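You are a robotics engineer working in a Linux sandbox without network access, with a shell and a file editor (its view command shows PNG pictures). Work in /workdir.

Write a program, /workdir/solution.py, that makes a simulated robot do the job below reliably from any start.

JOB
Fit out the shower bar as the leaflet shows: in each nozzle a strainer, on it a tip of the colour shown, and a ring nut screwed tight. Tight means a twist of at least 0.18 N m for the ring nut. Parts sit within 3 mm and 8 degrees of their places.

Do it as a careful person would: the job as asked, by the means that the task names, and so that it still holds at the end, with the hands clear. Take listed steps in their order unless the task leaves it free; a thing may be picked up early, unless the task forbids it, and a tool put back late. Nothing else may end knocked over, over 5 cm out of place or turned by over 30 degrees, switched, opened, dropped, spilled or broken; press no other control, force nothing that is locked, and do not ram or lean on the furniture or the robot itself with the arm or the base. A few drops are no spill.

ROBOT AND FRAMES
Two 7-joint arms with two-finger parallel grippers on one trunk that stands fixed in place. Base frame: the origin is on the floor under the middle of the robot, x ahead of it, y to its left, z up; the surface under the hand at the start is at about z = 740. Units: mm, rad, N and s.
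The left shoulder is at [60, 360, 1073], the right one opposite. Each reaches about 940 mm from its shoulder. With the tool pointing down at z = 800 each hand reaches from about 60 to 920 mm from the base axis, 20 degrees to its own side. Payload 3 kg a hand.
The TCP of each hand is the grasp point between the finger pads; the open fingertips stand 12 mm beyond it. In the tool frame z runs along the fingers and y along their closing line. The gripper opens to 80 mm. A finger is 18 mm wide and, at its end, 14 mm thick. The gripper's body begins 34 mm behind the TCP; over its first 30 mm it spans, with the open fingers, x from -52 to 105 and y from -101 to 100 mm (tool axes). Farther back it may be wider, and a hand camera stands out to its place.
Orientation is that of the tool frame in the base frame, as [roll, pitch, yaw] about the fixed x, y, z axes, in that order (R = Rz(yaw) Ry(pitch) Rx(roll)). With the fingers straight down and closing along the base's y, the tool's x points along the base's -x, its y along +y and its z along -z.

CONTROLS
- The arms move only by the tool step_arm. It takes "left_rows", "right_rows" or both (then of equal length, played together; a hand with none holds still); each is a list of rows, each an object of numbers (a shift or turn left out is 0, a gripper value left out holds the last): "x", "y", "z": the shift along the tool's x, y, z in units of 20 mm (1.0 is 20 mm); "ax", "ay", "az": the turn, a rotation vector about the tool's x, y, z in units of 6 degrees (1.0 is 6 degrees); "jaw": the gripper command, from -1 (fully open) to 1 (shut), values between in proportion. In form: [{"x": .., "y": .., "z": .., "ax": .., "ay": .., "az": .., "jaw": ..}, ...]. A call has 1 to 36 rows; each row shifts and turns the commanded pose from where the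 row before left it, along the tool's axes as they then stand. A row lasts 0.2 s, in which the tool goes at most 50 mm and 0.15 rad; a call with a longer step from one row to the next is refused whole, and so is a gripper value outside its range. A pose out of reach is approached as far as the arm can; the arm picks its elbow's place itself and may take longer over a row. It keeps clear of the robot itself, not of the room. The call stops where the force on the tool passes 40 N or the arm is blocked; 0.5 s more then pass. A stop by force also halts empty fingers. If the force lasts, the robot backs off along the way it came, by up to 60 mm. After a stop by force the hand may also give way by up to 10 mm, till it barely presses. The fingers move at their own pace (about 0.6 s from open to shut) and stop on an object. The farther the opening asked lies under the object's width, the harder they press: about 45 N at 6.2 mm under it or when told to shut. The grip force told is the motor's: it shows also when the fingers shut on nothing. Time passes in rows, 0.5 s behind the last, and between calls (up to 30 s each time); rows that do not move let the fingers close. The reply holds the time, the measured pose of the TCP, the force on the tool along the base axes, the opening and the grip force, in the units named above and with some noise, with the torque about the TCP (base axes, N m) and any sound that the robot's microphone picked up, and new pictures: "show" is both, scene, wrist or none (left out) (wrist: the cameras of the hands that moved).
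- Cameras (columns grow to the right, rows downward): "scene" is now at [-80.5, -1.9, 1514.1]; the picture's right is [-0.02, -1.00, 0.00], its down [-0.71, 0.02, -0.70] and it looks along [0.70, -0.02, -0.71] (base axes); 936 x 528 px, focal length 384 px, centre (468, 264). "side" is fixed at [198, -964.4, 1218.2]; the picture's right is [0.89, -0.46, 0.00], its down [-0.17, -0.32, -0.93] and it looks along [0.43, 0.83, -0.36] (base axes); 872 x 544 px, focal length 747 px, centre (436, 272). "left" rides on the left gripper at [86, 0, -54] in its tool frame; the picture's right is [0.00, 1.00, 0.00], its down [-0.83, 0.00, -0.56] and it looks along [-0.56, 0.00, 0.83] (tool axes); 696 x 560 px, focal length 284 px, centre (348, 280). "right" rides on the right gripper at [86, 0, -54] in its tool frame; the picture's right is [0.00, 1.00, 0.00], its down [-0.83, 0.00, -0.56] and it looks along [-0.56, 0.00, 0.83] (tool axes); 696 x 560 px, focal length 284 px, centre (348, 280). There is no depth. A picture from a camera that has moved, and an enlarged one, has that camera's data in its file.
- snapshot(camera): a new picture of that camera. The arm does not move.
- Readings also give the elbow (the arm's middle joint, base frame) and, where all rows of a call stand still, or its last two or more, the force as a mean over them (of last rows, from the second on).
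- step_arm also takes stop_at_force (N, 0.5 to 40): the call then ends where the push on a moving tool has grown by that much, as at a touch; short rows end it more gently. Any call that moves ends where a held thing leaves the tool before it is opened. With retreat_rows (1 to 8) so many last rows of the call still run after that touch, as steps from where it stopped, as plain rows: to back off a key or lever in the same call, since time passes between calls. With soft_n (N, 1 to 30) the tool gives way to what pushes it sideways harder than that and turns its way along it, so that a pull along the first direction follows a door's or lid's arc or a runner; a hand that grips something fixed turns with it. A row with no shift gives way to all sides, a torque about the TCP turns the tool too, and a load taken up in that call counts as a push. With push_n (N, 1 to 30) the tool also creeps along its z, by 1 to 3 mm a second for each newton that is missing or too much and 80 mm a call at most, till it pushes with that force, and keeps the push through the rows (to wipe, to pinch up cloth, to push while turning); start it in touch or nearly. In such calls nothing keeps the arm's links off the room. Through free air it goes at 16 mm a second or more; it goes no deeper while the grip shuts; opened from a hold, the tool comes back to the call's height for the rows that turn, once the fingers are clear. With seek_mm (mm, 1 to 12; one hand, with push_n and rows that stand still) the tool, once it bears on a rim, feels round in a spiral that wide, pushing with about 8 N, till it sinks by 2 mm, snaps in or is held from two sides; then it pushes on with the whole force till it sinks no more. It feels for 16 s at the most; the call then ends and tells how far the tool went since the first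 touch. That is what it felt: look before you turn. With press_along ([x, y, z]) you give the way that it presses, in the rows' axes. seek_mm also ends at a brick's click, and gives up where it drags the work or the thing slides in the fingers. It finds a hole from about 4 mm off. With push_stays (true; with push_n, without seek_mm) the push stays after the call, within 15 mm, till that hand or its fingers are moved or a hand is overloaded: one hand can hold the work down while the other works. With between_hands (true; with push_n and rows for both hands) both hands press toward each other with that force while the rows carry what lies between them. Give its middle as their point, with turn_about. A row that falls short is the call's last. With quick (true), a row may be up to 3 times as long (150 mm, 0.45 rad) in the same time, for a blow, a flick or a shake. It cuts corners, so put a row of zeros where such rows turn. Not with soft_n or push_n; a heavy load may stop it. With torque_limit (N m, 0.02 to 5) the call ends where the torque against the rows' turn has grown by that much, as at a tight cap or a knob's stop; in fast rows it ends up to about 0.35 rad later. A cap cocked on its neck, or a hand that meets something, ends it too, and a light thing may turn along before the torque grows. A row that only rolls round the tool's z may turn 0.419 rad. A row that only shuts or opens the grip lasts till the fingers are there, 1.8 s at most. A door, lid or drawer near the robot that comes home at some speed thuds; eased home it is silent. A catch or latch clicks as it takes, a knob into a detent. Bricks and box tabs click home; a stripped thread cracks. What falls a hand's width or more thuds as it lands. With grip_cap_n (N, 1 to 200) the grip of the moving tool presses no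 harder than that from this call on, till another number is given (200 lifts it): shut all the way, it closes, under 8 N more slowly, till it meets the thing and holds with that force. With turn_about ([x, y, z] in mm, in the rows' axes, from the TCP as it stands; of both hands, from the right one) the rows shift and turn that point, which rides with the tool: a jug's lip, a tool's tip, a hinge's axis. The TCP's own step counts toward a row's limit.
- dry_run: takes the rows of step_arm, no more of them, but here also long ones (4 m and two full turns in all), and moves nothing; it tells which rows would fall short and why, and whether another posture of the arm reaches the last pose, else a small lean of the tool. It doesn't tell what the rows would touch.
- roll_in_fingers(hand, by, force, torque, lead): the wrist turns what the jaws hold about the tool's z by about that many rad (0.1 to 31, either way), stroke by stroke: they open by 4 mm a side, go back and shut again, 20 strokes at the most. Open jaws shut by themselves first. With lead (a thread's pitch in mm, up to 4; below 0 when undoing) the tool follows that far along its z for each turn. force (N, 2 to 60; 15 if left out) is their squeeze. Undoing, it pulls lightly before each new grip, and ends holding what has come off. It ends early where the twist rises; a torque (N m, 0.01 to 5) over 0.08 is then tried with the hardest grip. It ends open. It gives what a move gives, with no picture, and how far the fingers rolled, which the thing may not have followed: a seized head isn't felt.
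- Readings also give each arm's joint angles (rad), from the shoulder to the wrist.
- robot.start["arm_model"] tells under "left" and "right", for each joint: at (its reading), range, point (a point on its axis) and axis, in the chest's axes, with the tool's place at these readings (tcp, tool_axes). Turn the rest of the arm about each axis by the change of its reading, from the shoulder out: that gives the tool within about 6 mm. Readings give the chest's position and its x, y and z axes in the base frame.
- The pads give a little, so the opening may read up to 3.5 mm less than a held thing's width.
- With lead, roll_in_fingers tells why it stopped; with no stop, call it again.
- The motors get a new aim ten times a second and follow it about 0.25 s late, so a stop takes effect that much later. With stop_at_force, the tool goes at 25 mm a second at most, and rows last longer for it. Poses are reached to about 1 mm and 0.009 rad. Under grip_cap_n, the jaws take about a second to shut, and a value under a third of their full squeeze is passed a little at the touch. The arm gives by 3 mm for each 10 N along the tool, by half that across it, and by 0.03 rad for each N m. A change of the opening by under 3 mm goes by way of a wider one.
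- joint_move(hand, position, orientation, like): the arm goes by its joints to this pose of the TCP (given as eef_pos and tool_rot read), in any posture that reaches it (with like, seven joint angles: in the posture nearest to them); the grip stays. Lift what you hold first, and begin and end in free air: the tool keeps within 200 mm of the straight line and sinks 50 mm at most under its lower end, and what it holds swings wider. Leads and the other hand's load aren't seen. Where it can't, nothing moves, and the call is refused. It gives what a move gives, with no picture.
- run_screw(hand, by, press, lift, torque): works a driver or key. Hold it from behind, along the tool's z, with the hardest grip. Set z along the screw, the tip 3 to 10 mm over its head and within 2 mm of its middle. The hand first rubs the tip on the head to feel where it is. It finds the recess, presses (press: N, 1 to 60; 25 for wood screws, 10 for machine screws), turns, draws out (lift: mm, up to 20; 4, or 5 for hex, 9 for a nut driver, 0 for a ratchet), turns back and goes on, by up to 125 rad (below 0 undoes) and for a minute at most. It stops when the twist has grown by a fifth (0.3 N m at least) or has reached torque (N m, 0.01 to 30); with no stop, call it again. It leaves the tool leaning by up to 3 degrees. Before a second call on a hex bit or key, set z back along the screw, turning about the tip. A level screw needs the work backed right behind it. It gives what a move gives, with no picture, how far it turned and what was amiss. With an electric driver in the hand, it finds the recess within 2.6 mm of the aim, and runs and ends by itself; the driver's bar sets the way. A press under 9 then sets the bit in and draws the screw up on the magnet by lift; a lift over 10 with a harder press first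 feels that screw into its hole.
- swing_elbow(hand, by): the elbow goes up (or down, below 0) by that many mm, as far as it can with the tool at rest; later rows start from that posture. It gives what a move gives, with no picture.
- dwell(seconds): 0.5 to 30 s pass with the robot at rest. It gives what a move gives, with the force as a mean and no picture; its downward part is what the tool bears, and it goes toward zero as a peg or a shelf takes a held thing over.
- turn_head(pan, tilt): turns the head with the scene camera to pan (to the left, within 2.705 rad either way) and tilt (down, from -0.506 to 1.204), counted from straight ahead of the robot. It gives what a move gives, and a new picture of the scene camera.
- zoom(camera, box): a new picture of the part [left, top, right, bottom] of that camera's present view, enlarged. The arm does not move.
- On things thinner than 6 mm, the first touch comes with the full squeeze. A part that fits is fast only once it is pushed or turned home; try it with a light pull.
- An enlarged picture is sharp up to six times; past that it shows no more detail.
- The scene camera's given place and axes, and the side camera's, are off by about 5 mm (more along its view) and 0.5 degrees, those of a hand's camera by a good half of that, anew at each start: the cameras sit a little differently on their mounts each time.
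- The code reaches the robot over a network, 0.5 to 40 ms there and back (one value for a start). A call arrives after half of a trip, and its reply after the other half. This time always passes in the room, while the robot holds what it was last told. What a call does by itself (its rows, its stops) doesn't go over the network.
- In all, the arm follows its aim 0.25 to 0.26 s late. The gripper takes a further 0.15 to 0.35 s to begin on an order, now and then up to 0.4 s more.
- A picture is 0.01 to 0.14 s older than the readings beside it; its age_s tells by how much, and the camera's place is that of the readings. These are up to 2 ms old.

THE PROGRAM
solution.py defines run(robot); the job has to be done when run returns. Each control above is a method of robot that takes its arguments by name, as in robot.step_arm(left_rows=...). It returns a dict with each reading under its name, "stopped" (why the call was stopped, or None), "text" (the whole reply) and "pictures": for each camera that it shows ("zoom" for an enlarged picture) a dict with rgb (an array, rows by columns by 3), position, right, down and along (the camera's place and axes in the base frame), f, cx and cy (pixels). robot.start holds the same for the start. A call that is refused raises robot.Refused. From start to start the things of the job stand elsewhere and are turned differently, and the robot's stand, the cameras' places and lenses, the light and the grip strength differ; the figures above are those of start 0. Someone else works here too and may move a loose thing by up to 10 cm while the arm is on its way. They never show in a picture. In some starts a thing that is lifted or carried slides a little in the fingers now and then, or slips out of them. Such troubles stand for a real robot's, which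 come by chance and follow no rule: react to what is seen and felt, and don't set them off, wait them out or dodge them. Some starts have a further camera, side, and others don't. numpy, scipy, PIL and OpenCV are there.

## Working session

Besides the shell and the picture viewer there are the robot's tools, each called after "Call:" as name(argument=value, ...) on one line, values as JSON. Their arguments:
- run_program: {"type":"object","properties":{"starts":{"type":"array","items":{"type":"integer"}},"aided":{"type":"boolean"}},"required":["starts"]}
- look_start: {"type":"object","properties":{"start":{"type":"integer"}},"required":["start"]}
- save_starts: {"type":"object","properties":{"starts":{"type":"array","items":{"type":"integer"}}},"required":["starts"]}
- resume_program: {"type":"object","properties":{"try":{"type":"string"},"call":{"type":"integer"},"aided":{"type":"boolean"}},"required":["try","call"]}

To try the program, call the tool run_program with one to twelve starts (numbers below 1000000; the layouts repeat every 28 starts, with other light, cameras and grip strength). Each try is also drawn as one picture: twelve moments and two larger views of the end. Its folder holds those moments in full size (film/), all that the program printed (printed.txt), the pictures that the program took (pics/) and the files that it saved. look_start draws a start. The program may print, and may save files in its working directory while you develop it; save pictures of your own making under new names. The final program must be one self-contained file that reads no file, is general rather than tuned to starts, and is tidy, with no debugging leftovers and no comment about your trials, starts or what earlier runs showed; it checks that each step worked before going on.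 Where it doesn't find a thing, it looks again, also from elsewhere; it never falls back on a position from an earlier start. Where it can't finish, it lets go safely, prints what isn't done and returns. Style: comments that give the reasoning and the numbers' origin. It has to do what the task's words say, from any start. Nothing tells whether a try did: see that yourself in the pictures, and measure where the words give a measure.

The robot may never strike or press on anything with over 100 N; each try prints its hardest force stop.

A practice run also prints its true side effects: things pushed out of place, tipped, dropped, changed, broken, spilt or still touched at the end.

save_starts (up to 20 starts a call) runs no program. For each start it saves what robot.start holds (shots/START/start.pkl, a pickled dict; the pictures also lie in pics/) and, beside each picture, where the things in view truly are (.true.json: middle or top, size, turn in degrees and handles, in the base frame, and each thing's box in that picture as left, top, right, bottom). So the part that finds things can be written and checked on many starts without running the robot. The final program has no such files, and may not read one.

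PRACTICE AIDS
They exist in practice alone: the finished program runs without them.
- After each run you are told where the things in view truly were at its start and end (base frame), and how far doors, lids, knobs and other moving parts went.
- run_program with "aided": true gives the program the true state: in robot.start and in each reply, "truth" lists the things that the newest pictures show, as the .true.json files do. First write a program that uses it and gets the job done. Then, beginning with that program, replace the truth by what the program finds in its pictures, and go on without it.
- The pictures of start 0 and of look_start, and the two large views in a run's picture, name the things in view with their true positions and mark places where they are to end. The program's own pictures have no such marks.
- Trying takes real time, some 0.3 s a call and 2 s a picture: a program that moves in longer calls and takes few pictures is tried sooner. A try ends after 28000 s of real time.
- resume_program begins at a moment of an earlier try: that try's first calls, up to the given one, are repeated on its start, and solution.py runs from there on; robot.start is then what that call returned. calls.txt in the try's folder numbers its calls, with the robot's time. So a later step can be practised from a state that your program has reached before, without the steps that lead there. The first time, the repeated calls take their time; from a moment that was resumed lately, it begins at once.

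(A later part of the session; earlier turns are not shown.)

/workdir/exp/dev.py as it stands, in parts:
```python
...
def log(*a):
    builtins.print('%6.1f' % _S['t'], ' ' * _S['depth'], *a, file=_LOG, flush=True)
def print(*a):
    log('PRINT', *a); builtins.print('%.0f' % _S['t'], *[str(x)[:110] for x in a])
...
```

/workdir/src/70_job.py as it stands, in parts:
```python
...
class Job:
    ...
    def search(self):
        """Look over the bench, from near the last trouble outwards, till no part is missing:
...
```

Call:
run_program(starts=[30,35,62,69,40,65,32,13], aided=true)

```text
start 30: the program ran to its end; ended at 1370 s after 846 calls; force stops 0; side effects: none; picture: runs/029_start30/film.png
truly, at the start (base frame, mm): nozzle strainer middle [776.0, 202.0, 758.0], turned -45.0 degrees; nozzle tip middle [540.0, 180.0, 751.0], turned -32.0 degrees; nozzle strainer middle [722.0, 168.0, 758.0], turned 45.0 degrees; nozzle tip middle [565.0, -136.0, 751.0], turned 68.0 degrees; nozzle strainer middle [623.0, 321.0, 758.0], turned 172.0 degrees; nozzle tip middle [663.0, -349.0, 751.0], turned -44.0 degrees; nozzle strainer middle [680.0, -163.0, 758.0], turned -14.0 degrees; nozzle tip middle [617.0, -67.0, 751.0], turned -114.0 degrees; nozzle strainer middle [628.0, 29.0, 758.0], turned -176.0 degrees; nozzle tip middle [747.0, -147.0, 751.0], turned 2.0 degrees; ring nut middle [714.0, -45.0, 753.0], turned 93.0 degrees; ring nut middle [776.0, -345.0, 753.0], turned 164.0 degrees; ring nut middle [577.0, -6.0, 753.0], turned 12.0 degrees; ring nut middle [715.0, -434.0, 753.0], turned 161.0 degrees; ring nut middle [612.0, -209.0, 753.0], turned -108.0 degrees; strainer holder middle [660.0, 165.0, 747.0], turned -90.0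 degrees
truly, at the end (base frame, mm): nozzle strainer middle [770.0, 70.0, 804.0], turned -43.0 degrees; nozzle tip middle [771.0, 70.0, 828.0], turned -34.0 degrees; nozzle strainer middle [770.0, 0.0, 804.0], turned 30.0 degrees; nozzle tip middle [770.0, -139.0, 828.0], turned 50.0 degrees; nozzle strainer middle [770.0, -69.0, 804.0], turned -98.0 degrees; nozzle tip middle [770.0, -69.0, 828.0], turned -33.0 degrees; nozzle strainer middle [770.0, -210.0, 804.0], turned -16.0 degrees; nozzle tip middle [771.0, 0.0, 828.0], turned -100.0 degrees; nozzle strainer middle [770.0, -140.0, 804.0], turned 167.0 degrees; nozzle tip middle [770.0, -210.0, 828.0], turned -25.0 degrees; ring nut middle [770.0, 0.0, 812.0], turned -76.0 degrees; ring nut middle [770.0, -140.0, 812.0], turned -170.0 degrees; ring nut middle [770.0, 70.0, 812.0], turned 11.0 degrees; ring nut middle [770.0, -210.0, 812.0], turned 158.0 degrees; ring nut middle [770.0, -70.0, 812.0], turned -126.0 degrees; strainer holder middle [660.0, 165.0, 747.0], turned -90.0 degrees
189 the strainer is no longer in the fingers as it was
347 stopped in row 9 (right hand): the held thing left the tool; the commanded pose is now the measured one
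518 the red tip is no longer in the fingers as it was
1049 the ring nut is no longer in the fingers as it was
1370 The shower bar is fitted out.

start 35: the program ran to its end; ended at 1733 s after 1138 calls; force stops 0; side effects: none; picture: runs/029_start35/film.png
truly, at the start (base frame, mm): nozzle strainer middle [690.0, 244.0, 758.0], turned -92.0 degrees; nozzle tip middle [546.0, 88.0, 751.0], turned 98.0 degrees; nozzle strainer middle [740.0, 14.0, 758.0], turned 30.0 degrees; nozzle tip middle [736.0, -43.0, 751.0], turned 161.0 degrees; nozzle strainer middle [803.0, 218.0, 758.0], turned 24.0 degrees; nozzle tip middle [537.0, 29.0, 751.0], turned -46.0 degrees; nozzle strainer middle [691.0, 300.0, 758.0], turned -105.0 degrees; nozzle tip middle [537.0, -95.0, 751.0], turned 79.0 degrees; nozzle strainer middle [575.0, 270.0, 758.0], turned -28.0 degrees; nozzle tip middle [546.0, 162.0, 751.0], turned -173.0 degrees; ring nut middle [662.0, -177.0, 753.0], turned -55.0 degrees; ring nut middle [664.0, -45.0, 753.0], turned -146.0 degrees; ring nut middle [608.0, -248.0, 753.0], turned -39.0 degrees; ring nut middle [822.0, -37.0, 753.0], turned -53.0 degrees; ring nut middle [695.0, -115.0, 753.0], turned -162.0 degrees; strainer holder middle [665.0, 117.0, 747.0], turned -96.0 degrees
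truly, at the end (base frame, mm): nozzle strainer middle [770.0, -70.0, 804.0], turned -20.0 degrees; nozzle tip middle [771.0, -210.0, 828.0], turned 56.0 degrees; nozzle strainer middle [771.0, -210.0, 804.0], turned -12.0 degrees; nozzle tip middle [770.0, 0.0, 828.0], turned 141.0 degrees; nozzle strainer middle [770.0, -140.0, 804.0], turned -166.0 degrees; nozzle tip middle [770.0, -70.0, 828.0], turned -83.0 degrees; nozzle strainer middle [770.0, 70.0, 804.0], turned -135.0 degrees; nozzle tip middle [770.0, -139.0, 828.0], turned 60.0 degrees; nozzle strainer middle [770.0, 1.0, 804.0], turned -43.0 degrees; nozzle tip middle [770.0, 70.0, 828.0], turned 169.0 degrees; ring nut middle [770.0, -210.0, 812.0], turned -71.0 degrees; ring nut middle [770.0, 70.0, 812.0], turned -149.0 degrees; ring nut middle [770.0, -70.0, 812.0], turned -93.0 degrees; ring nut middle [770.0, -140.0, 812.0], turned -93.0 degrees; ring nut middle [770.0, 0.0, 812.0], turned -167.0 degrees; strainer holder middle [665.0, 117.0, 747.0], turned -96.0 degrees
378 the strainer is no longer in the fingers as it was
433 the strainer is not between the fingers
468 the strainer is not between the fingers
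515 the strainer is not between the fingers
569 the strainer is not between the fingers
753 the red tip is no longer in the fingers as it was
957 the ring nut is no longer in the fingers as it was
1733 The shower bar is fitted out.

start 62: the program ran to its end; ended at 1198 s after 758 calls; force stops 0; side effects: none; picture: runs/029_start62/film.png
truly, at the start (base frame, mm): nozzle strainer middle [712.0, 164.0, 758.0], turned 169.0 degrees; nozzle tip middle [768.0, -296.0, 751.0], turned 76.0 degrees; nozzle strainer middle [707.0, -95.0, 758.0], turned 128.0 degrees; nozzle tip middle [475.0, 32.0, 751.0], turned 22.0 degrees; nozzle strainer middle [566.0, 91.0, 758.0], turned -168.0 degrees; nozzle tip middle [689.0, -139.0, 751.0], turned 102.0 degrees; nozzle strainer middle [660.0, -47.0, 758.0], turned 53.0 degrees; nozzle tip middle [592.0, -41.0, 751.0], turned -91.0 degrees; nozzle strainer middle [801.0, 209.0, 758.0], turned -97.0 degrees; nozzle tip middle [822.0, -113.0, 751.0], turned 24.0 degrees; ring nut middle [611.0, -440.0, 753.0], turned -24.0 degrees; ring nut middle [687.0, -191.0, 753.0], turned 162.0 degrees; ring nut middle [741.0, -396.0, 753.0], turned -4.0 degrees; ring nut middle [462.0, -101.0, 753.0], turned -173.0 degrees; ring nut middle [587.0, -286.0, 753.0], turned -152.0 degrees; strainer holder middle [660.0, 215.0, 747.0], turned -90.0 degrees
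truly, at the end (base frame, mm): nozzle strainer middle [770.0, 50.0, 804.0], turned -127.0 degrees; nozzle tip middle [769.0, -160.0, 828.0], turned 43.0 degrees; nozzle strainer middle [769.0, -159.0, 804.0], turned -55.0 degrees; nozzle tip middle [770.0, 50.0, 828.0], turned 35.0 degrees; nozzle strainer middle [770.0, -19.0, 804.0], turned 175.0 degrees; nozzle tip middle [770.0, -19.0, 828.0], turned 111.0 degrees; nozzle strainer middle [770.0, -90.0, 804.0], turned 37.0 degrees; nozzle tip middle [771.0, -90.0, 828.0], turned -110.0 degrees; nozzle tip middle [771.0, 120.0, 828.0], turned 17.0 degrees; ring nut middle [770.0, -90.0, 812.0], turned -8.0 degrees; ring nut middle [770.0, 50.0, 812.0], turned 159.0 degrees; ring nut middle [770.0, -160.0, 812.0], turned -61.0 degrees; ring nut middle [770.0, 120.0, 812.0], turned -162.0 degrees; ring nut middle [770.0, -20.0, 812.0], turned -157.0 degrees; strainer holder middle [660.0, 215.0, 747.0], turned -90.0 degrees
186 the strainer is no longer in the fingers as it was
423 the red tip is no longer in the fingers as it was
695 the ring nut is no longer in the fingers as it was
1198 The shower bar is fitted out.

start 69: the program ran to its end; ended at 1412 s after 925 calls; force stops 0; side effects: none; picture: runs/029_start69/film.png
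truly, at the start (base frame, mm): nozzle strainer middle [590.0, -66.0, 758.0], turned -116.0 degrees; nozzle tip middle [851.0, -159.0, 751.0], turned -105.0 degrees; nozzle strainer middle [482.0, -148.0, 758.0], turned -111.0 degrees; nozzle tip middle [717.0, -219.0, 751.0], turned 116.0 degrees; nozzle strainer middle [731.0, 189.0, 758.0], turned 1.0 degrees; nozzle tip middle [676.0, -171.0, 751.0], turned 87.0 degrees; nozzle strainer middle [535.0, -166.0, 758.0], turned 116.0 degrees; nozzle strainer middle [858.0, 81.0, 758.0], turned 73.0 degrees; nozzle tip middle [741.0, -128.0, 751.0], turned 93.0 degrees; ring nut middle [827.0, -513.0, 753.0], turned -103.0 degrees; ring nut middle [647.0, -226.0, 753.0], turned 71.0 degrees; ring nut middle [680.0, -300.0, 753.0], turned 45.0 degrees; ring nut middle [856.0, -359.0, 753.0], turned -117.0 degrees; ring nut middle [807.0, -448.0, 753.0], turned -50.0 degrees; strainer holder middle [660.0, 65.0, 747.0], turned -90.0 degrees
truly, at the end (base frame, mm): nozzle strainer middle [770.0, -239.0, 804.0], turned -134.0 degrees; nozzle tip middle [769.0, -30.0, 828.0], turned 51.0 degrees; nozzle strainer middle [770.0, -310.0, 804.0], turned -141.0 degrees; nozzle tip middle [770.0, -240.0, 828.0], turned -50.0 degrees; nozzle strainer middle [770.0, -30.0, 804.0], turned -15.0 degrees; nozzle tip middle [771.0, -169.0, 828.0], turned 83.0 degrees; nozzle strainer middle [770.0, -100.0, 804.0], turned 80.0 degrees; nozzle tip middle [769.0, -100.0, 828.0], turned -35.0 degrees; nozzle strainer middle [770.0, -169.0, 804.0], turned 40.0 degrees; nozzle tip middle [770.0, -310.0, 828.0], turned 44.0 degrees; ring nut middle [770.0, -310.0, 812.0], turned -108.0 degrees; ring nut middle [770.0, -30.0, 812.0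], turned 69.0 degrees; ring nut middle [770.0, -100.0, 812.0], turned 54.0 degrees; ring nut middle [770.0, -170.0, 812.0], turned -143.0 degrees; ring nut middle [770.0, -240.0, 812.0], turned -37.0 degrees; strainer holder middle [661.0, 65.0, 747.0], turned -90.0 degrees
197 the strainer is no longer in the fingers as it was
523 the red tip is no longer in the fingers as it was
1124 the ring nut is no longer in the fingers as it was
1412 The shower bar is fitted out.

start 40: the program ran to its end; ended at 1663 s after 1139 calls; force stops 0; side effects: none; picture: runs/029_start40/film.png
truly, at the start (base frame, mm): nozzle strainer middle [785.0, 45.0, 758.0], turned -101.0 degrees; nozzle tip middle [662.0, 15.0, 751.0], turned 128.0 degrees; nozzle strainer middle [814.0, 151.0, 758.0], turned -62.0 degrees; nozzle tip middle [889.0, 94.0, 751.0], turned 86.0 degrees; nozzle strainer middle [725.0, -2.0, 758.0], turned -171.0 degrees; nozzle tip middle [610.0, -119.0, 751.0], turned 175.0 degrees; nozzle strainer middle [670.0, -141.0, 758.0], turned 120.0 degrees; nozzle tip middle [636.0, -53.0, 751.0], turned 48.0 degrees; nozzle strainer middle [631.0, -238.0, 758.0], turned 8.0 degrees; nozzle tip middle [754.0, -142.0, 751.0], turned 163.0 degrees; ring nut middle [896.0, -71.0, 753.0], turned 146.0 degrees; ring nut middle [676.0, -397.0, 753.0], turned 98.0 degrees; ring nut middle [834.0, -432.0, 753.0], turned -15.0 degrees; ring nut middle [742.0, -383.0, 753.0], turned 176.0 degrees; ring nut middle [708.0, -303.0, 753.0], turned 85.0 degrees; strainer holder middle [710.0, 165.0, 747.0], turned -90.0 degrees
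truly, at the end (base frame, mm): nozzle strainer middle [820.0, 1.0, 804.0], turned -137.0 degrees; nozzle tip middle [820.0, 70.0, 828.0], turned 138.0 degrees; nozzle tip middle [821.0, 1.0, 828.0], turned -60.0 degrees; nozzle strainer middle [820.0, -69.0, 804.0], turned 173.0 degrees; nozzle tip middle [820.0, -69.0, 828.0], turned 159.0 degrees; nozzle strainer middle [821.0, -140.0, 804.0], turned 105.0 degrees; nozzle tip middle [821.0, -140.0, 828.0], turned 31.0 degrees; nozzle strainer middle [821.0, -210.0, 804.0], turned 8.0 degrees; nozzle tip middle [821.0, -210.0, 828.0], turned 176.0 degrees; ring nut middle [820.0, 70.0, 812.0], turned -101.0 degrees; ring nut middle [820.0, -140.0, 812.0], turned 86.0 degrees; ring nut middle [820.0, -210.0, 812.0], turned -17.0 degrees; ring nut middle [820.0, 0.0, 812.0], turned -172.0 degrees; ring nut middle [820.0, -70.0, 812.0], turned 99.0 degrees; strainer holder middle [710.0, 165.0, 747.0], turned -90.0 degrees
334 the strainer is no longer in the fingers as it was
661 the yellow tip is no longer in the fingers as it was
690 the right arm does not reach its pose
1008 the ring nut is no longer in the fingers as it was
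1662 The shower bar is fitted out.

start 65: the program ran to its end; ended at 1430 s after 951 calls; force stops 0; side effects: none; picture: runs/029_start65/film.png
truly, at the start (base frame, mm): nozzle strainer middle [577.0, -134.0, 758.0], turned 144.0 degrees; nozzle tip middle [501.0, -45.0, 751.0], turned -99.0 degrees; nozzle strainer middle [602.0, -61.0, 758.0], turned 25.0 degrees; nozzle tip middle [680.0, -160.0, 751.0], turned -28.0 degrees; nozzle strainer middle [562.0, 124.0, 758.0], turned 65.0 degrees; nozzle tip middle [742.0, 10.0, 751.0], turned 149.0 degrees; nozzle strainer middle [728.0, 158.0, 758.0], turned -136.0 degrees; nozzle tip middle [611.0, -316.0, 751.0], turned -117.0 degrees; nozzle strainer middle [821.0, 20.0, 758.0], turned 45.0 degrees; nozzle tip middle [721.0, -188.0, 751.0], turned 167.0 degrees; ring nut middle [703.0, -60.0, 753.0], turned 25.0 degrees; ring nut middle [884.0, -423.0, 753.0], turned -13.0 degrees; ring nut middle [811.0, -190.0, 753.0], turned -115.0 degrees; ring nut middle [634.0, -252.0, 753.0], turned 58.0 degrees; ring nut middle [747.0, -575.0, 753.0], turned -88.0 degrees; strainer holder middle [660.0, 115.0, 747.0], turned -90.0 degrees
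truly, at the end (base frame, mm): nozzle strainer middle [770.0, -191.0, 804.0], turned 127.0 degrees; nozzle tip middle [770.0, -261.0, 828.0], turned -125.0 degrees; nozzle strainer middle [770.0, -120.0, 804.0], turned -49.0 degrees; nozzle tip middle [770.0, -50.0, 828.0], turned -22.0 degrees; nozzle strainer middle [770.0, -51.0, 804.0], turned 46.0 degrees; nozzle tip middle [770.0, -119.0, 828.0], turned 118.0 degrees; nozzle strainer middle [770.0, 20.0, 804.0], turned -149.0 degrees; nozzle tip middle [770.0, -191.0, 828.0], turned 70.0 degrees; nozzle strainer middle [770.0, -260.0, 804.0], turned 32.0 degrees; nozzle tip middle [770.0, 21.0, 828.0], turned 166.0 degrees; ring nut middle [770.0, -50.0, 812.0], turned 7.0 degrees; ring nut middle [770.0, -190.0, 812.0], turned -33.0 degrees; ring nut middle [770.0, 20.0, 812.0], turned -118.0 degrees; ring nut middle [770.0, -120.0, 812.0], turned 40.0 degrees; ring nut middle [770.0, -260.0, 812.0], turned -71.0 degrees; strainer holder middle [660.0, 115.0, 747.0], turned -90.0 degrees
394 the strainer is no longer in the fingers as it was
616 the yellow tip is no longer in the fingers as it was
730 the ring nut is no longer in the fingers as it was
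1430 The shower bar is fitted out.

start 32: the program ran to its end; ended at 1481 s after 936 calls; force stops 0; side effects: none; picture: runs/029_start32/film.png
truly, at the start (base frame, mm): nozzle strainer middle [600.0, 239.0, 758.0], turned -69.0 degrees; nozzle tip middle [542.0, -426.0, 751.0], turned 33.0 degrees; nozzle strainer middle [676.0, -16.0, 758.0], turned 2.0 degrees; nozzle tip middle [756.0, 277.0, 751.0], turned 151.0 degrees; nozzle strainer middle [806.0, 171.0, 758.0], turned 169.0 degrees; nozzle tip middle [546.0, -24.0, 751.0], turned 140.0 degrees; nozzle strainer middle [556.0, 244.0, 758.0], turned -169.0 degrees; nozzle tip middle [736.0, -35.0, 751.0], turned -139.0 degrees; nozzle strainer middle [736.0, -188.0, 758.0], turned 45.0 degrees; nozzle tip middle [520.0, -176.0, 751.0], turned -38.0 degrees; ring nut middle [605.0, 10.0, 753.0], turned 122.0 degrees; ring nut middle [643.0, -281.0, 753.0], turned 36.0 degrees; ring nut middle [947.0, -316.0, 753.0], turned -109.0 degrees; ring nut middle [655.0, -514.0, 753.0], turned 24.0 degrees; ring nut middle [546.0, -248.0, 753.0], turned 180.0 degrees; strainer holder middle [660.0, 165.0, 747.0], turned -90.0 degrees
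truly, at the end (base frame, mm): nozzle strainer middle [770.0, -69.0, 804.0], turned -159.0 degrees; nozzle tip middle [770.0, -210.0, 828.0], turned 58.0 degrees; nozzle strainer middle [770.0, -140.0, 804.0], turned -15.0 degrees; nozzle tip middle [770.0, 0.0, 828.0], turned 97.0 degrees; nozzle strainer middle [770.0, 0.0, 804.0], turned 111.0 degrees; nozzle tip middle [770.0, -69.0, 828.0], turned -55.0 degrees; nozzle strainer middle [770.0, 70.0, 804.0], turned -170.0 degrees; nozzle tip middle [770.0, -140.0, 828.0], turned -171.0 degrees; nozzle strainer middle [770.0, -210.0, 804.0], turned 43.0 degrees; nozzle tip middle [770.0, 70.0, 828.0], turned -11.0 degrees; ring nut middle [770.0, 70.0, 812.0], turned 99.0 degrees; ring nut middle [770.0, -140.0, 812.0], turned 31.0 degrees; ring nut middle [770.0, 0.0, 812.0], turned -134.0 degrees; ring nut middle [770.0, -210.0, 812.0], turned 18.0 degrees; ring nut middle [770.0, -70.0, 812.0], turned 162.0 degrees; strainer holder middle [660.0, 165.0, 747.0], turned -90.0 degrees
316 the strainer is no longer in the fingers as it was
660 the blue tip is no longer in the fingers as it was
1205 the ring nut is no longer in the fingers as it was
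1253 the ring nut is not between the fingers
1481 The shower bar is fitted out.

start 13: the program ran to its end; ended at 1377 s after 930 calls; force stops 0; side effects: none; picture: runs/029_start13/film.png
truly, at the start (base frame, mm): nozzle strainer middle [590.0, -66.0, 758.0], turned -116.0 degrees; nozzle tip middle [851.0, -159.0, 751.0], turned -105.0 degrees; nozzle strainer middle [482.0, -148.0, 758.0], turned -111.0 degrees; nozzle tip middle [717.0, -219.0, 751.0], turned 116.0 degrees; nozzle strainer middle [731.0, 189.0, 758.0], turned 1.0 degrees; nozzle tip middle [676.0, -171.0, 751.0], turned 87.0 degrees; nozzle strainer middle [535.0, -166.0, 758.0], turned 116.0 degrees; nozzle tip middle [806.0, -197.0, 751.0], turned -47.0 degrees; nozzle strainer middle [858.0, 81.0, 758.0], turned 73.0 degrees; nozzle tip middle [741.0, -128.0, 751.0], turned 93.0 degrees; ring nut middle [827.0, -513.0, 753.0], turned -103.0 degrees; ring nut middle [647.0, -226.0, 753.0], turned 71.0 degrees; ring nut middle [680.0, -300.0, 753.0], turned 45.0 degrees; ring nut middle [856.0, -359.0, 753.0], turned -117.0 degrees; ring nut middle [807.0, -448.0, 753.0], turned -50.0 degrees; strainer holder middle [660.0, 65.0, 747.0], turned -90.0 degrees
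truly, at the end (base frame, mm): nozzle strainer middle [770.0, -240.0, 804.0], turned -132.0 degrees; nozzle tip middle [770.0, -29.0, 828.0], turned -117.0 degrees; nozzle strainer middle [770.0, -309.0, 804.0], turned -138.0 degrees; nozzle tip middle [771.0, -240.0, 828.0], turned -52.0 degrees; nozzle strainer middle [770.0, -30.0, 804.0], turned -16.0 degrees; nozzle tip middle [769.0, -170.0, 828.0], turned 82.0 degrees; nozzle strainer middle [770.0, -170.0, 804.0], turned -83.0 degrees; nozzle tip middle [770.0, -99.0, 828.0], turned -35.0 degrees; nozzle strainer middle [770.0, -99.0, 804.0], turned 59.0 degrees; nozzle tip middle [769.0, -310.0, 828.0], turned 45.0 degrees; ring nut middle [770.0, -30.0, 812.0], turned 12.0 degrees; ring nut middle [770.0, -100.0, 812.0], turned 68.0 degrees; ring nut middle [770.0, -170.0, 812.0], turned 39.0 degrees; ring nut middle [770.0, -240.0, 812.0], turned -154.0 degrees; ring nut middle [770.0, -310.0, 812.0], turned -53.0 degrees; strainer holder middle [660.0, 65.0, 747.0], turned -90.0 degrees
199 the strainer is no longer in the fingers as it was
622 the blue tip is no longer in the fingers as it was
668 the ring nut is no longer in the fingers as it was
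1377 The shower bar is fitted out.
```

```bash
cd /workdir && cat > tools/nuts.py <<'EOF'
import sys,re
for d in sys.argv[1:]:
    out=[];cur=None
    for l in open(d+'/log.txt'):
        m=re.search(r'screw (\d)',l)
        if m: cur=[m.group(1),None,[]]; out.append(cur)
        m=re.search(r'RIBS (\S+) true ?(\S*) err',l)
        if m and cur:
            a=float(m.group(2)) if m.group(2) else None
            if cur[1] is None: cur[1]=(a,float(m.group(1)))
            else: cur[2].append('%s/%.0f'%('?' if a is None or cur[1][0] is None else '%.0f'%((cur[1][0]-a+180)%360-180),(cur[1][1]-float(m.group(1)))%30))
    print(d,*['%s:%s'%(c[0],','.join(c[2])) for c in out])
EOF
python3 tools/nuts.py runs/029_*; grep -vE "^\s*[0-9.]+\s+(route|NEAR|swing|NUTYAW)" runs/029_start35/log.txt | awk '$1>378 && $1<660' | cut -c1-200
```

```text
runs/029_start13 2:0/0,21/21 0:20/22 4:18/18 3:19/19 1:23/25
runs/029_start30 0:17/18 2:19/21 1:19/19 4:16/17 3:18/17
runs/029_start32 1:19/18 2:21/21 0:21/22 4:23/22 3:-1/28,19/19
runs/029_start35 1:17/16 3:17/17 4:17/18 0:17/17 2:18/17
runs/029_start40 0:17/17 1:21/21 2:19/19 4:19/19 3:0/0,22/22
runs/029_start62 4:20/20 2:20/20 0:20/21 1:21/21 3:20/20
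runs/029_start65 0:0/0,20/19 2:18/19 4:20/22 3:19/20 1:19/19
runs/029_start69 0:19/18 1:18/17 4:18/19 3:21/21 2:19/20
 383.4  search
 396.1   update + - black[677. -75.]
 405.2   update + green[855.  62.]/3 -
 405.2  examine green [855.3  61.7 740. ] t0.0
 411.9   #37 examine green [860.9  60.9 732.6] t1.2 d [ 5.65 -0.87 -7.38] s 0.09 truth [  6.4 -11.1   6.2] t144
 411.9   any_pose green [871.9  70.2 727.8] t34.9 [-0.18 -0.54  0.82] s 0.32
 411.9  fetch Move(30.9 left green [871.9  70.2 727.8] t34.9 pick [870.   60.1 759.3] y-189 l-26 op 40 put None noz None)
 430.2   #38 fetch green [871.5  70.7 727.8] t34.9 d [-0.39  0.51  0.03] s 0.28 truth [ -1.7 -10.7  14.3] t144
 432.7   play 8 {'stop_at_force': 5} [870.8  60.2 785.6] y-189 l-26 err [ 0.8  0.1 26.3] w 40.0 g 0.0 F [ 0.5  0.3 -0.7] M [-0.06  0.02  0.  ] stopped in row 4 (left hand): the force on the tool chang
 433.4  PRINT the strainer is not between the fingers
 433.4  free_hands
 433.4  examine green [871.9  70.2 727.8] t34.9
 446.9   #39 examine green [871.7  76.8 730.4] t34.9 d [-0.16  6.55  2.6 ] s 0.13 truth [-0.3 -8.7 11.7] t144
 446.9   any_pose green [872.   78.7 728.2] t34.8 [-0.14 -0.55  0.82] s 0.32
 446.9  fetch Move(30.4 left green [872.   78.7 728.2] t34.8 pick [870.5  68.6 759.6] y-182 l-26 op 40 put None noz None)
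 463.5   update + black[1013.  255.]/2 -
 465.1   #40 fetch green [872.   79.4 728.3] t34.9 d [0.02 0.74 0.04] s 0.28 truth [ -1.  -11.2  13.8] t144
 467.7   play 8 {'stop_at_force': 5} [871.2  68.4 786.4] y-182 l-27 err [ 0.6 -0.2 26.8] w 40.0 g 0.1 F [-0.1 -0.2  1.2] M [-0.01 -0.02  0.01] stopped in row 4 (left hand): the force on the tool chang
 468.4  PRINT the strainer is not between the fingers
 468.4  free_hands
 468.4  examine green [872.   78.7 728.2] t34.8
 481.9   #41 examine green [872.   79.4 728. ] t35.6 d [-0.01  0.73 -0.24] s 0.31 truth [  0.1 -10.   14.3] t143
 481.9   any_pose green [887.5  66.8 733. ] t47.1 [-0.73 -0.1   0.68] s 0.22
 481.9  examine black [1012.7  254.6  740. ] t0.0
 492.0   #42 examine black [1013.2  251.9  742.4] t0.7 d [ 0.58 -2.63  2.37] s 0.08 truth [-349.4 -297.1   -2.2] t0
 492.0  fetch Move(30.6 left green [872.   79.4 728. ] t35.6 pick [871.1  69.  759.2] y-182 l-27 op 40 put None noz None)
 511.4   #43 fetch green [871.8  80.2 728. ] t35.7 d [-0.19  0.8   0.04] s 0.27 truth [ -0.2 -10.7  14.2] t143
 514.0   play 8 {'stop_at_force': 5} [871.2  68.2 785.1] y-182 l-27 err [ 0.1 -0.8 25.9] w 40.2 g 0.2 F [ 0.3 -0.1 -0.6] M [ 0.   -0.01  0.02] stopped in row 4 (left hand): the force on the tool chang
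 514.8  PRINT the strainer is not between the fingers
 514.8  free_hands
 514.8  examine green [872.   79.4 728. ] t35.6
 528.0   #44 examine green [871.2  79.1 736.5] t33.5 d [-0.84 -0.33  8.48] s 0.12 truth [ 2.4 -0.4  5.4] t144
 528.0   any_pose green [888.6  78.1 733.6] t48.0 [-0.73 -0.13  0.67] s 0.23
 539.7   #45 examine green [867.7  85.8 739.3] t37.0 d [-4.28  6.39 11.34] s 0.08 truth [ 4.4 -5.9  3.2] t144
 539.7   any_pose green [871.9  64.6 727.6] t22.6 [-0.1   0.37  0.92] s 0.24
 546.1   #46 examine green [870.4  81.9 735.4] t36.9 d [-1.6   2.52  7.37] s 0.18 truth [ 2.4 -2.2  7.1] t144
 546.1   any_pose green [874.2  90.  727.8] t35.8 [-0.15 -0.57  0.81] s 0.33
 546.1  fetch Move(30.7 left green [874.2  90.  727.8] t35.8 pick [872.2  79.8 758.6] y-173 l-28 op 40 put None noz None)
 563.8   update + black[1013.  235.]/2 -
 565.5   #47 fetch green [873.8  90.3 727.9] t35.8 d [-0.41  0.36  0.03] s 0.27 truth [ -0.4 -11.   14.4] t144
 568.1   play 8 {'stop_at_force': 5} [872.3  79.2 786.7] y-173 l-28 err [ 0.1 -0.6 28.1] w 40.2 g 0.2 F [-0.2 -0.4  1.1] M [-0.01  0.03  0.03] stopped in row 4 (left hand): the force on the tool chang
 568.8  PRINT the strainer is not between the fingers
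 568.8  free_hands
 568.8  examine green [874.2  90.  727.8] t35.8
 582.1   #48 examine green [868.   88.7 737.6] t34.7 d [-6.17 -1.25  9.79] s 0.02 truth [  3.8 -31.8  -2.5] t81
 582.1   any_pose green [865.9  29.4 746.6] t80.0 [0.1  0.98 0.17] s 0.50
 582.1  examine black [1012.6  235.   740. ] t0.0
 591.9   #49 examine black [1008.5  232.2  743.1] t5.3 d [-4.09 -2.78  3.11] s 0.06 truth [-345.2 -278.2   -2.9] t0
 591.9  fetch Move(30.9 left green [865.9  29.4 746.6] t80.0 pick [868.4  47.  762.3] y-194 l-27 op 46 put None noz None)
 614.6   #50 fetch green [864.8  29.8 746.6] t80.0 d [-1.1   0.38  0.  ] s 0.44 truth [ 1.7 -0.5  0.3] t81
 624.6   play 1 {'grip_cap_n': 20} [868.7  46.3 762.4] y-194 l-27 err [-0.7 -0.7  1.1] w 35.9 g 17.6 F [-0.2  0.3  0. ] M [-0.01  0.02 -0.02] 
 624.6   #51 fetch green [864.9  29.3 746.8] t80.7 d [-1.04 -0.08  0.27] s 0.43 truth [ 1.7 -1.1  0.3] t83
 626.0  put_down
 640.1   #52 check_grip green [418.6 -15.4 774.5] t81.4 d [-0.51 -0.19  0.95] s 0.37 truth [ 1.5 -0.4  0.8] t83
 643.2   play 6 {'stop_at_force': 4} [430.7 -30.  770.5] y31 l-28 err [1.7 0.5 0.9] w 35.9 g 17.5 F [-0.5  0.1 -0.6] M [0.03 0.02 0.01] 
 645.3   play 8 {'stop_at_force': 2.5} [429.6 -30.1 762.5] y31 l-28 err [0.6 0.4 0.9] w 35.9 g 17.5 F [-0.1  0.2 -1.1] M [-0.01 -0.01 -0.01] 
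 645.3   let_go
 647.7  examine green [419.7 -15.4 747.6] t81.5
```

```bash
cd /workdir && cat src/20_vision.py; python3 - <<'EOF'
import sys; sys.path.insert(0,'/workdir/tools')
import cv2, numpy as np
ims=[cv2.imread(f'/workdir/runs/029_start35/f{n:03d}.jpg') for n in (37,38,44,48)]
ims=[cv2.resize(i,(464,373)) for i in ims]
cv2.imwrite('/workdir/tmp/v.jpg',np.vstack([np.hstack(ims[:2]),np.hstack(ims[2:])]))
EOF
```

```text
# ---------------------------------------------------------------------------------------------
# Pictures
# ---------------------------------------------------------------------------------------------

class Camera:
    """A pinhole camera. Pixel (0, 0) spans 0..1, so its middle is at 0.5."""

    def __init__(self, origin, axes, f, centre):
        self.origin, self.axes, self.f, self.centre = origin, axes, f, centre

    def remounted(self, mount):
        """The camera shifted (mm) and turned (rad) in its own axes."""
        return Camera(self.origin + self.axes @ mount[:3], self.axes @ turn(mount[3:]), self.f, self.centre)

    def depth(self, points):
        return (points - self.origin) @ self.axes[:, 2]

    def scale(self, point):
        """Pixels to the mm at that point."""
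        return self.f / max(self.depth(point), 1.0)

    def project(self, points):
        d = (points - self.origin) @ self.axes
        return self.centre + self.f * d[..., :2] / np.maximum(d[..., 2:], 1.0)

    def ray(self, pixel):
        d = self.axes @ np.append((pixel - self.centre) / self.f, 1.0)
        return d / length(d)

    def on_level(self, pixel, z):
        d = self.ray(pixel)
        return self.origin + d * (z - self.origin[2]) / min(d[2], -1e-3)


def sample(image, pixels):
    at = [pixels[..., 1] - 0.5, pixels[..., 0] - 0.5]
    return np.stack([map_coordinates(layer, at, order=1) for layer in cv2.split(image)], -1)


def pixels_of(mask):
    return np.argwhere(mask)[:, ::-1] + 0.5


def tint_of(rgb):
    log = np.log(cv2.GaussianBlur(rgb.astype(np.float32), (0, 0), 0.8) + 8)
    return np.dstack([log[..., 0] - log[..., 1], log[..., 2] - log[..., 1], log[..., 1]])


class View:
    """A picture with its camera.

    Colours are judged as log(R/G), log(B/G) and log G less the same for the bench's wood, which
    takes out colour cast and exposure. `hidden` marks where the hand is in the way.
    """

    def __init__(self, rgb, camera, wood):
        self.rgb, self.camera = rgb, camera
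        self.size = np.array(rgb.shape[1::-1])
        self.tint = tint_of(rgb) - wood
        self.hidden = self.cover([])
        self.hand_tcp = self.hand_axes = None
        self._edges = None

    def shows(self, points, margin=2):
        pixels = self.camera.project(points)
        return ((pixels >= margin) & (pixels < self.size - margin)).all(-1) & (self.camera.depth(points) > 5)

    def cover(self, lumps):
        """The pixels covered by convex lumps, each given by points on it."""
        mask = np.zeros(self.rgb.shape[:2], np.uint8)
        for points in lumps:
            pixels = self.camera.project(points[self.camera.depth(points) > 3]) - 0.5
            if len(pixels) > 2:
                hull = cv2.convexHull(np.round(np.clip(pixels, -2e4, 2e4) * 8).astype(np.int32))
                cv2.fillConvexPoly(mask, hull, 1, shift=3)
        return mask > 0

    def outline(self, part):
        return self.cover([part.hoops(lump) for lump in part.shape.lumps])

    def mask(self, colour):
        """The limits lie about halfway between the wood and each colour."""
        red, blue, light = cv2.split(self.tint)
        if colour == 'green':
            return (red < -0.4) & (blue < 0.25)
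        if colour == 'red':
            return red > 0.45
        if colour == 'blue':
            return (red < -0.3) & (blue > 0.55)
        if colour == 'yellow':
            return (blue < -0.4) & (abs(red) < 0.35)
        if colour == 'black':
            return (light - 2 * blue < -1.15) & (light < -0.35) & (abs(red + 0.1) < 0.3) & (blue < 0.55)
        return (blue > 0.16) & (light > -0.2) & (abs(red + 0.15) < 0.25)     # pale paper or plastic

    def patches(self, colour, blind):
        """The connected patches of a colour, each made convex: a nut's top often looks grey."""
        mask = (self.mask(colour) & ~blind).astype(np.uint8)
        if colour == 'black':            # thin dark seams and rims are not nuts
            mask = cv2.morphologyEx(mask, cv2.MORPH_OPEN, np.ones((3, 3), np.uint8))
        for contour in cv2.findContours(mask, cv2.RETR_EXTERNAL, cv2.CHAIN_APPROX_SIMPLE)[0]:
            if cv2.contourArea(contour) > 20:
                yield cv2.fillConvexPoly(np.zeros_like(mask), cv2.convexHull(contour), 1) > 0

    def edges(self, scale):
        """Gradient products xx, xy, yy: sharp, and levelled off and widened for a coarse search."""
        if self._edges is None:
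            sigma = max(0.8, 0.12 * scale)
            image = cv2.GaussianBlur(self.rgb.astype(np.float32), (0, 0), sigma)
            light = cv2.GaussianBlur(image, (0, 0), 4 * sigma) + 10
            # Scaled so that a step by a given share of the light reads as about that share.
            gy, gx = (g * 2.5 * sigma / light for g in np.gradient(image, axis=(0, 1)))
            sharp = np.dstack([(gx * gx).sum(-1), (gx * gy).sum(-1), (gy * gy).sum(-1)])
            self._edges = sharp, cv2.GaussianBlur(levelled(sharp), (0, 0), 0.25 * scale)
        return self._edges


def levelled(products):
    """Keeps the glints on the pipe from outvoting the faint edges of a dark part."""
    return products / (products[..., :1] + products[..., 2:] + 0.12 ** 2)


def tangents_and_normals(pixels, next_pixels):
    along = next_pixels - pixels
    along /= np.linalg.norm(along, axis=1, keepdims=True) + 1e-9
    return along, along[:, ::-1] * [1, -1]


def across(products, normals):
    """Squared gradient along the normals."""
    x, y = normals[..., 0], normals[..., 1]
    return products[..., 0] * x * x + 2 * products[..., 1] * x * y + products[..., 2] * y * y


@dataclass
class Marks:
    """Where the edges of a part were found in one view."""
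    points: np.ndarray                   # on the part as it was supposed to lie
    normals: np.ndarray
    pixels: np.ndarray
    weights: np.ndarray
    scale: float
    support: float                       # near 0 on bare wood, 0.4 to 0.9 on the part

    def misfit(self, camera, points):
        """Distances across the edges. A stray edge counts less from 0.15 mm on, and as errors
        along one edge hang together, the whole view weighs like 16 points good to 0.15 mm."""
        mm = ((camera.project(points) - self.pixels) * self.normals).sum(1) / self.scale
        share = self.weights / (self.weights.sum() + 1e-6)
        return np.sign(mm) * np.sqrt(np.log1p((mm / 0.15) ** 2) * 16 * share)


def find_marks(view, part, span, roam=0.0, above=-1.0):
    """Slide the part's edges over the picture by up to `roam` mm to where they agree best with
    it, then look for the strongest edge within `span` mm across each."""
    frame = frame_along(part.axis)
    points, tangents = part.shape.edges((view.camera.origin - part.foot) @ frame, above)
    points, tangents = part.foot + points @ frame.T, tangents @ frame.T
    scale = view.camera.scale(part.middle)
    pixels = view.camera.project(points)
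    along, normals = tangents_and_normals(pixels, view.camera.project(points + 0.1 * tangents))
    sharp, wide = view.edges(scale)

    ticks = np.arange(-roam, roam + 0.01, 0.4) * scale
    shifts = np.stack(np.meshgrid(ticks, ticks), -1).reshape(-1, 1, 2)
    cells = np.clip(pixels + shifts, 0, view.size - 1).astype(int)
    products = wide[cells[..., 1], cells[..., 0]]
    votes = (across(products, normals) - across(products, along)).sum(1) / max(len(points), 1)
    pixels = pixels + shifts[votes.argmax()]

    steps = np.linspace(-span, span, 25)
    trail = pixels[:, None] + normals[:, None] * (steps * scale)[:, None]
    strength = np.sqrt(np.maximum(across(sample(sharp, trail), normals[:, None]), 0))
    peak, rows = strength.argmax(1), np.arange(len(points))
    weights = np.minimum(strength[rows, peak], 0.3) * (peak > 0) * (peak < len(steps) - 1)
    return Marks(points, normals, trail[rows, peak], weights, scale, float(votes.max()))


def fit_part(views, guess, slack, roam, frame=np.eye(3), pivot=None, above=-1.0):
    """The pose that puts the part's edges on those in the views, and how well they support it.

    slack holds how far the guess may be off: three shifts (mm) and three turns (rad, about the
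    pivot) in the axes of the frame. Edges lower on the part than `above` are taken as hidden.
    """
    pivot = guess.middle if pivot is None else pivot
    slack = np.asarray(slack, float)

    def motion(q):
        return frame @ (q * slack)[:3], turn(frame @ (q * slack)[3:])

    def misfit(q):
        shift, rotation = motion(q)
        return np.concatenate([q] + [m.misfit(view.camera, pivot + shift + arms @ rotation.T)
                                     for view, m, arms in seen])

    q = np.zeros(6)
    for span, reach in ((0.9, roam), (0.7, 0.0), (0.45, 0.0)):
        shift, rotation = motion(q)
        marks = [find_marks(view, guess.moved(shift, rotation, pivot), span, reach, above) for view in views]
        seen = [(view, m, (m.points - pivot - shift) @ rotation) for view, m in zip(views, marks)]
        q = least_squares(misfit, q, max_nfev=25).x
    part = guess.moved(*motion(q), pivot)
    return part, float(np.mean([find_marks(view, part, 0.3, 0.0, above).support for view in views]))


def rib_angle(view, nut):
    """How an upright nut is turned, to about a degree, as far as its twelve like ribs tell that.
    Their wavy outline is tried at each angle, along the near side of the foot and round the top."""
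    products = levelled(view.edges(view.camera.scale(nut.middle))[0])
    x, y, _ = view.camera.origin - nut.foot
    around = math.atan2(y, x) + np.append(np.arange(-70, 70, 2), np.arange(-140, 140, 2)) * DEG
    heights = np.repeat([0.7, 23.6], [70, 140])

    def outline(at, angle):
        r = 17.7 + 0.63 * np.cos(12 * (at - angle))
        return view.camera.project(nut.foot + np.stack([r * np.cos(at), r * np.sin(at), heights], 1))

    def support(angle):
        pixels = outline(around, angle)
        along, normals = tangents_and_normals(pixels, outline(around + 0.002, angle))
        found = sample(products, pixels)
        return (across(found, normals) - across(found, along)).sum()

    return max(np.arange(30) * DEG, key=support)


COMPASS = np.array([heading(a)[:2] for a in np.arange(24) * 15 * DEG])


def extent(pixels):
    """How far a convex outline reaches in each of 24 directions."""
    return (pixels @ COMPASS.T).max(0)


def outline_misfit(view, patch_extent, part):
    """By how many mm the part, posed so, would stand out from its patch, in each direction."""
    pixels = view.camera.project(part.hoops(sum(part.shape.lumps, [])))
    return (extent(pixels) - patch_extent) / view.camera.scale(part.core)


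def any_pose(views, patches, colour):
    """The pose of a part that may lie any way, from its patches in two views.

    The outline gives a few likely poses; the edges sharpen them and tell a nut's ends apart.
    """
    # The point nearest to both rays through the patches' middles.
    aside = [np.eye(3) - np.outer(ray, ray)
             for ray in (view.camera.ray(pixels_of(patch).mean(0)) for view, patch in zip(views, patches))]
    core = np.linalg.solve(sum(aside), sum(a @ view.camera.origin for a, view in zip(aside, views)))
    extents = [extent(pixels_of(patch)) for patch in patches]

    def posed(q, axis):
        part = Part(colour, core + q[:3], turn(frame_along(axis)[:, :2] @ q[3:] / 15) @ axis)
        return part.moved(part.foot - part.core)

    def misfit(q, axis):
        return np.concatenate([outline_misfit(view, e, posed(q, axis)) for view, e in zip(views, extents)])

    likely = []
    for axis in [UP, -UP] + [heading(a) for a in np.arange(8) * 45 * DEG]:
        fit = least_squares(misfit, np.zeros(5), args=(axis,), loss='cauchy', f_scale=0.6, max_nfev=25)
        part = posed(fit.x, axis)
        if all(part.axis @ other.axis < math.cos(6 * DEG) for other in likely):
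            likely.append(part)
    return max((fit_part(views, part, (2, 2, 2, 0.1, 0.1, 0.1), 2.4) for part in likely), key=lambda fit: fit[1])
```

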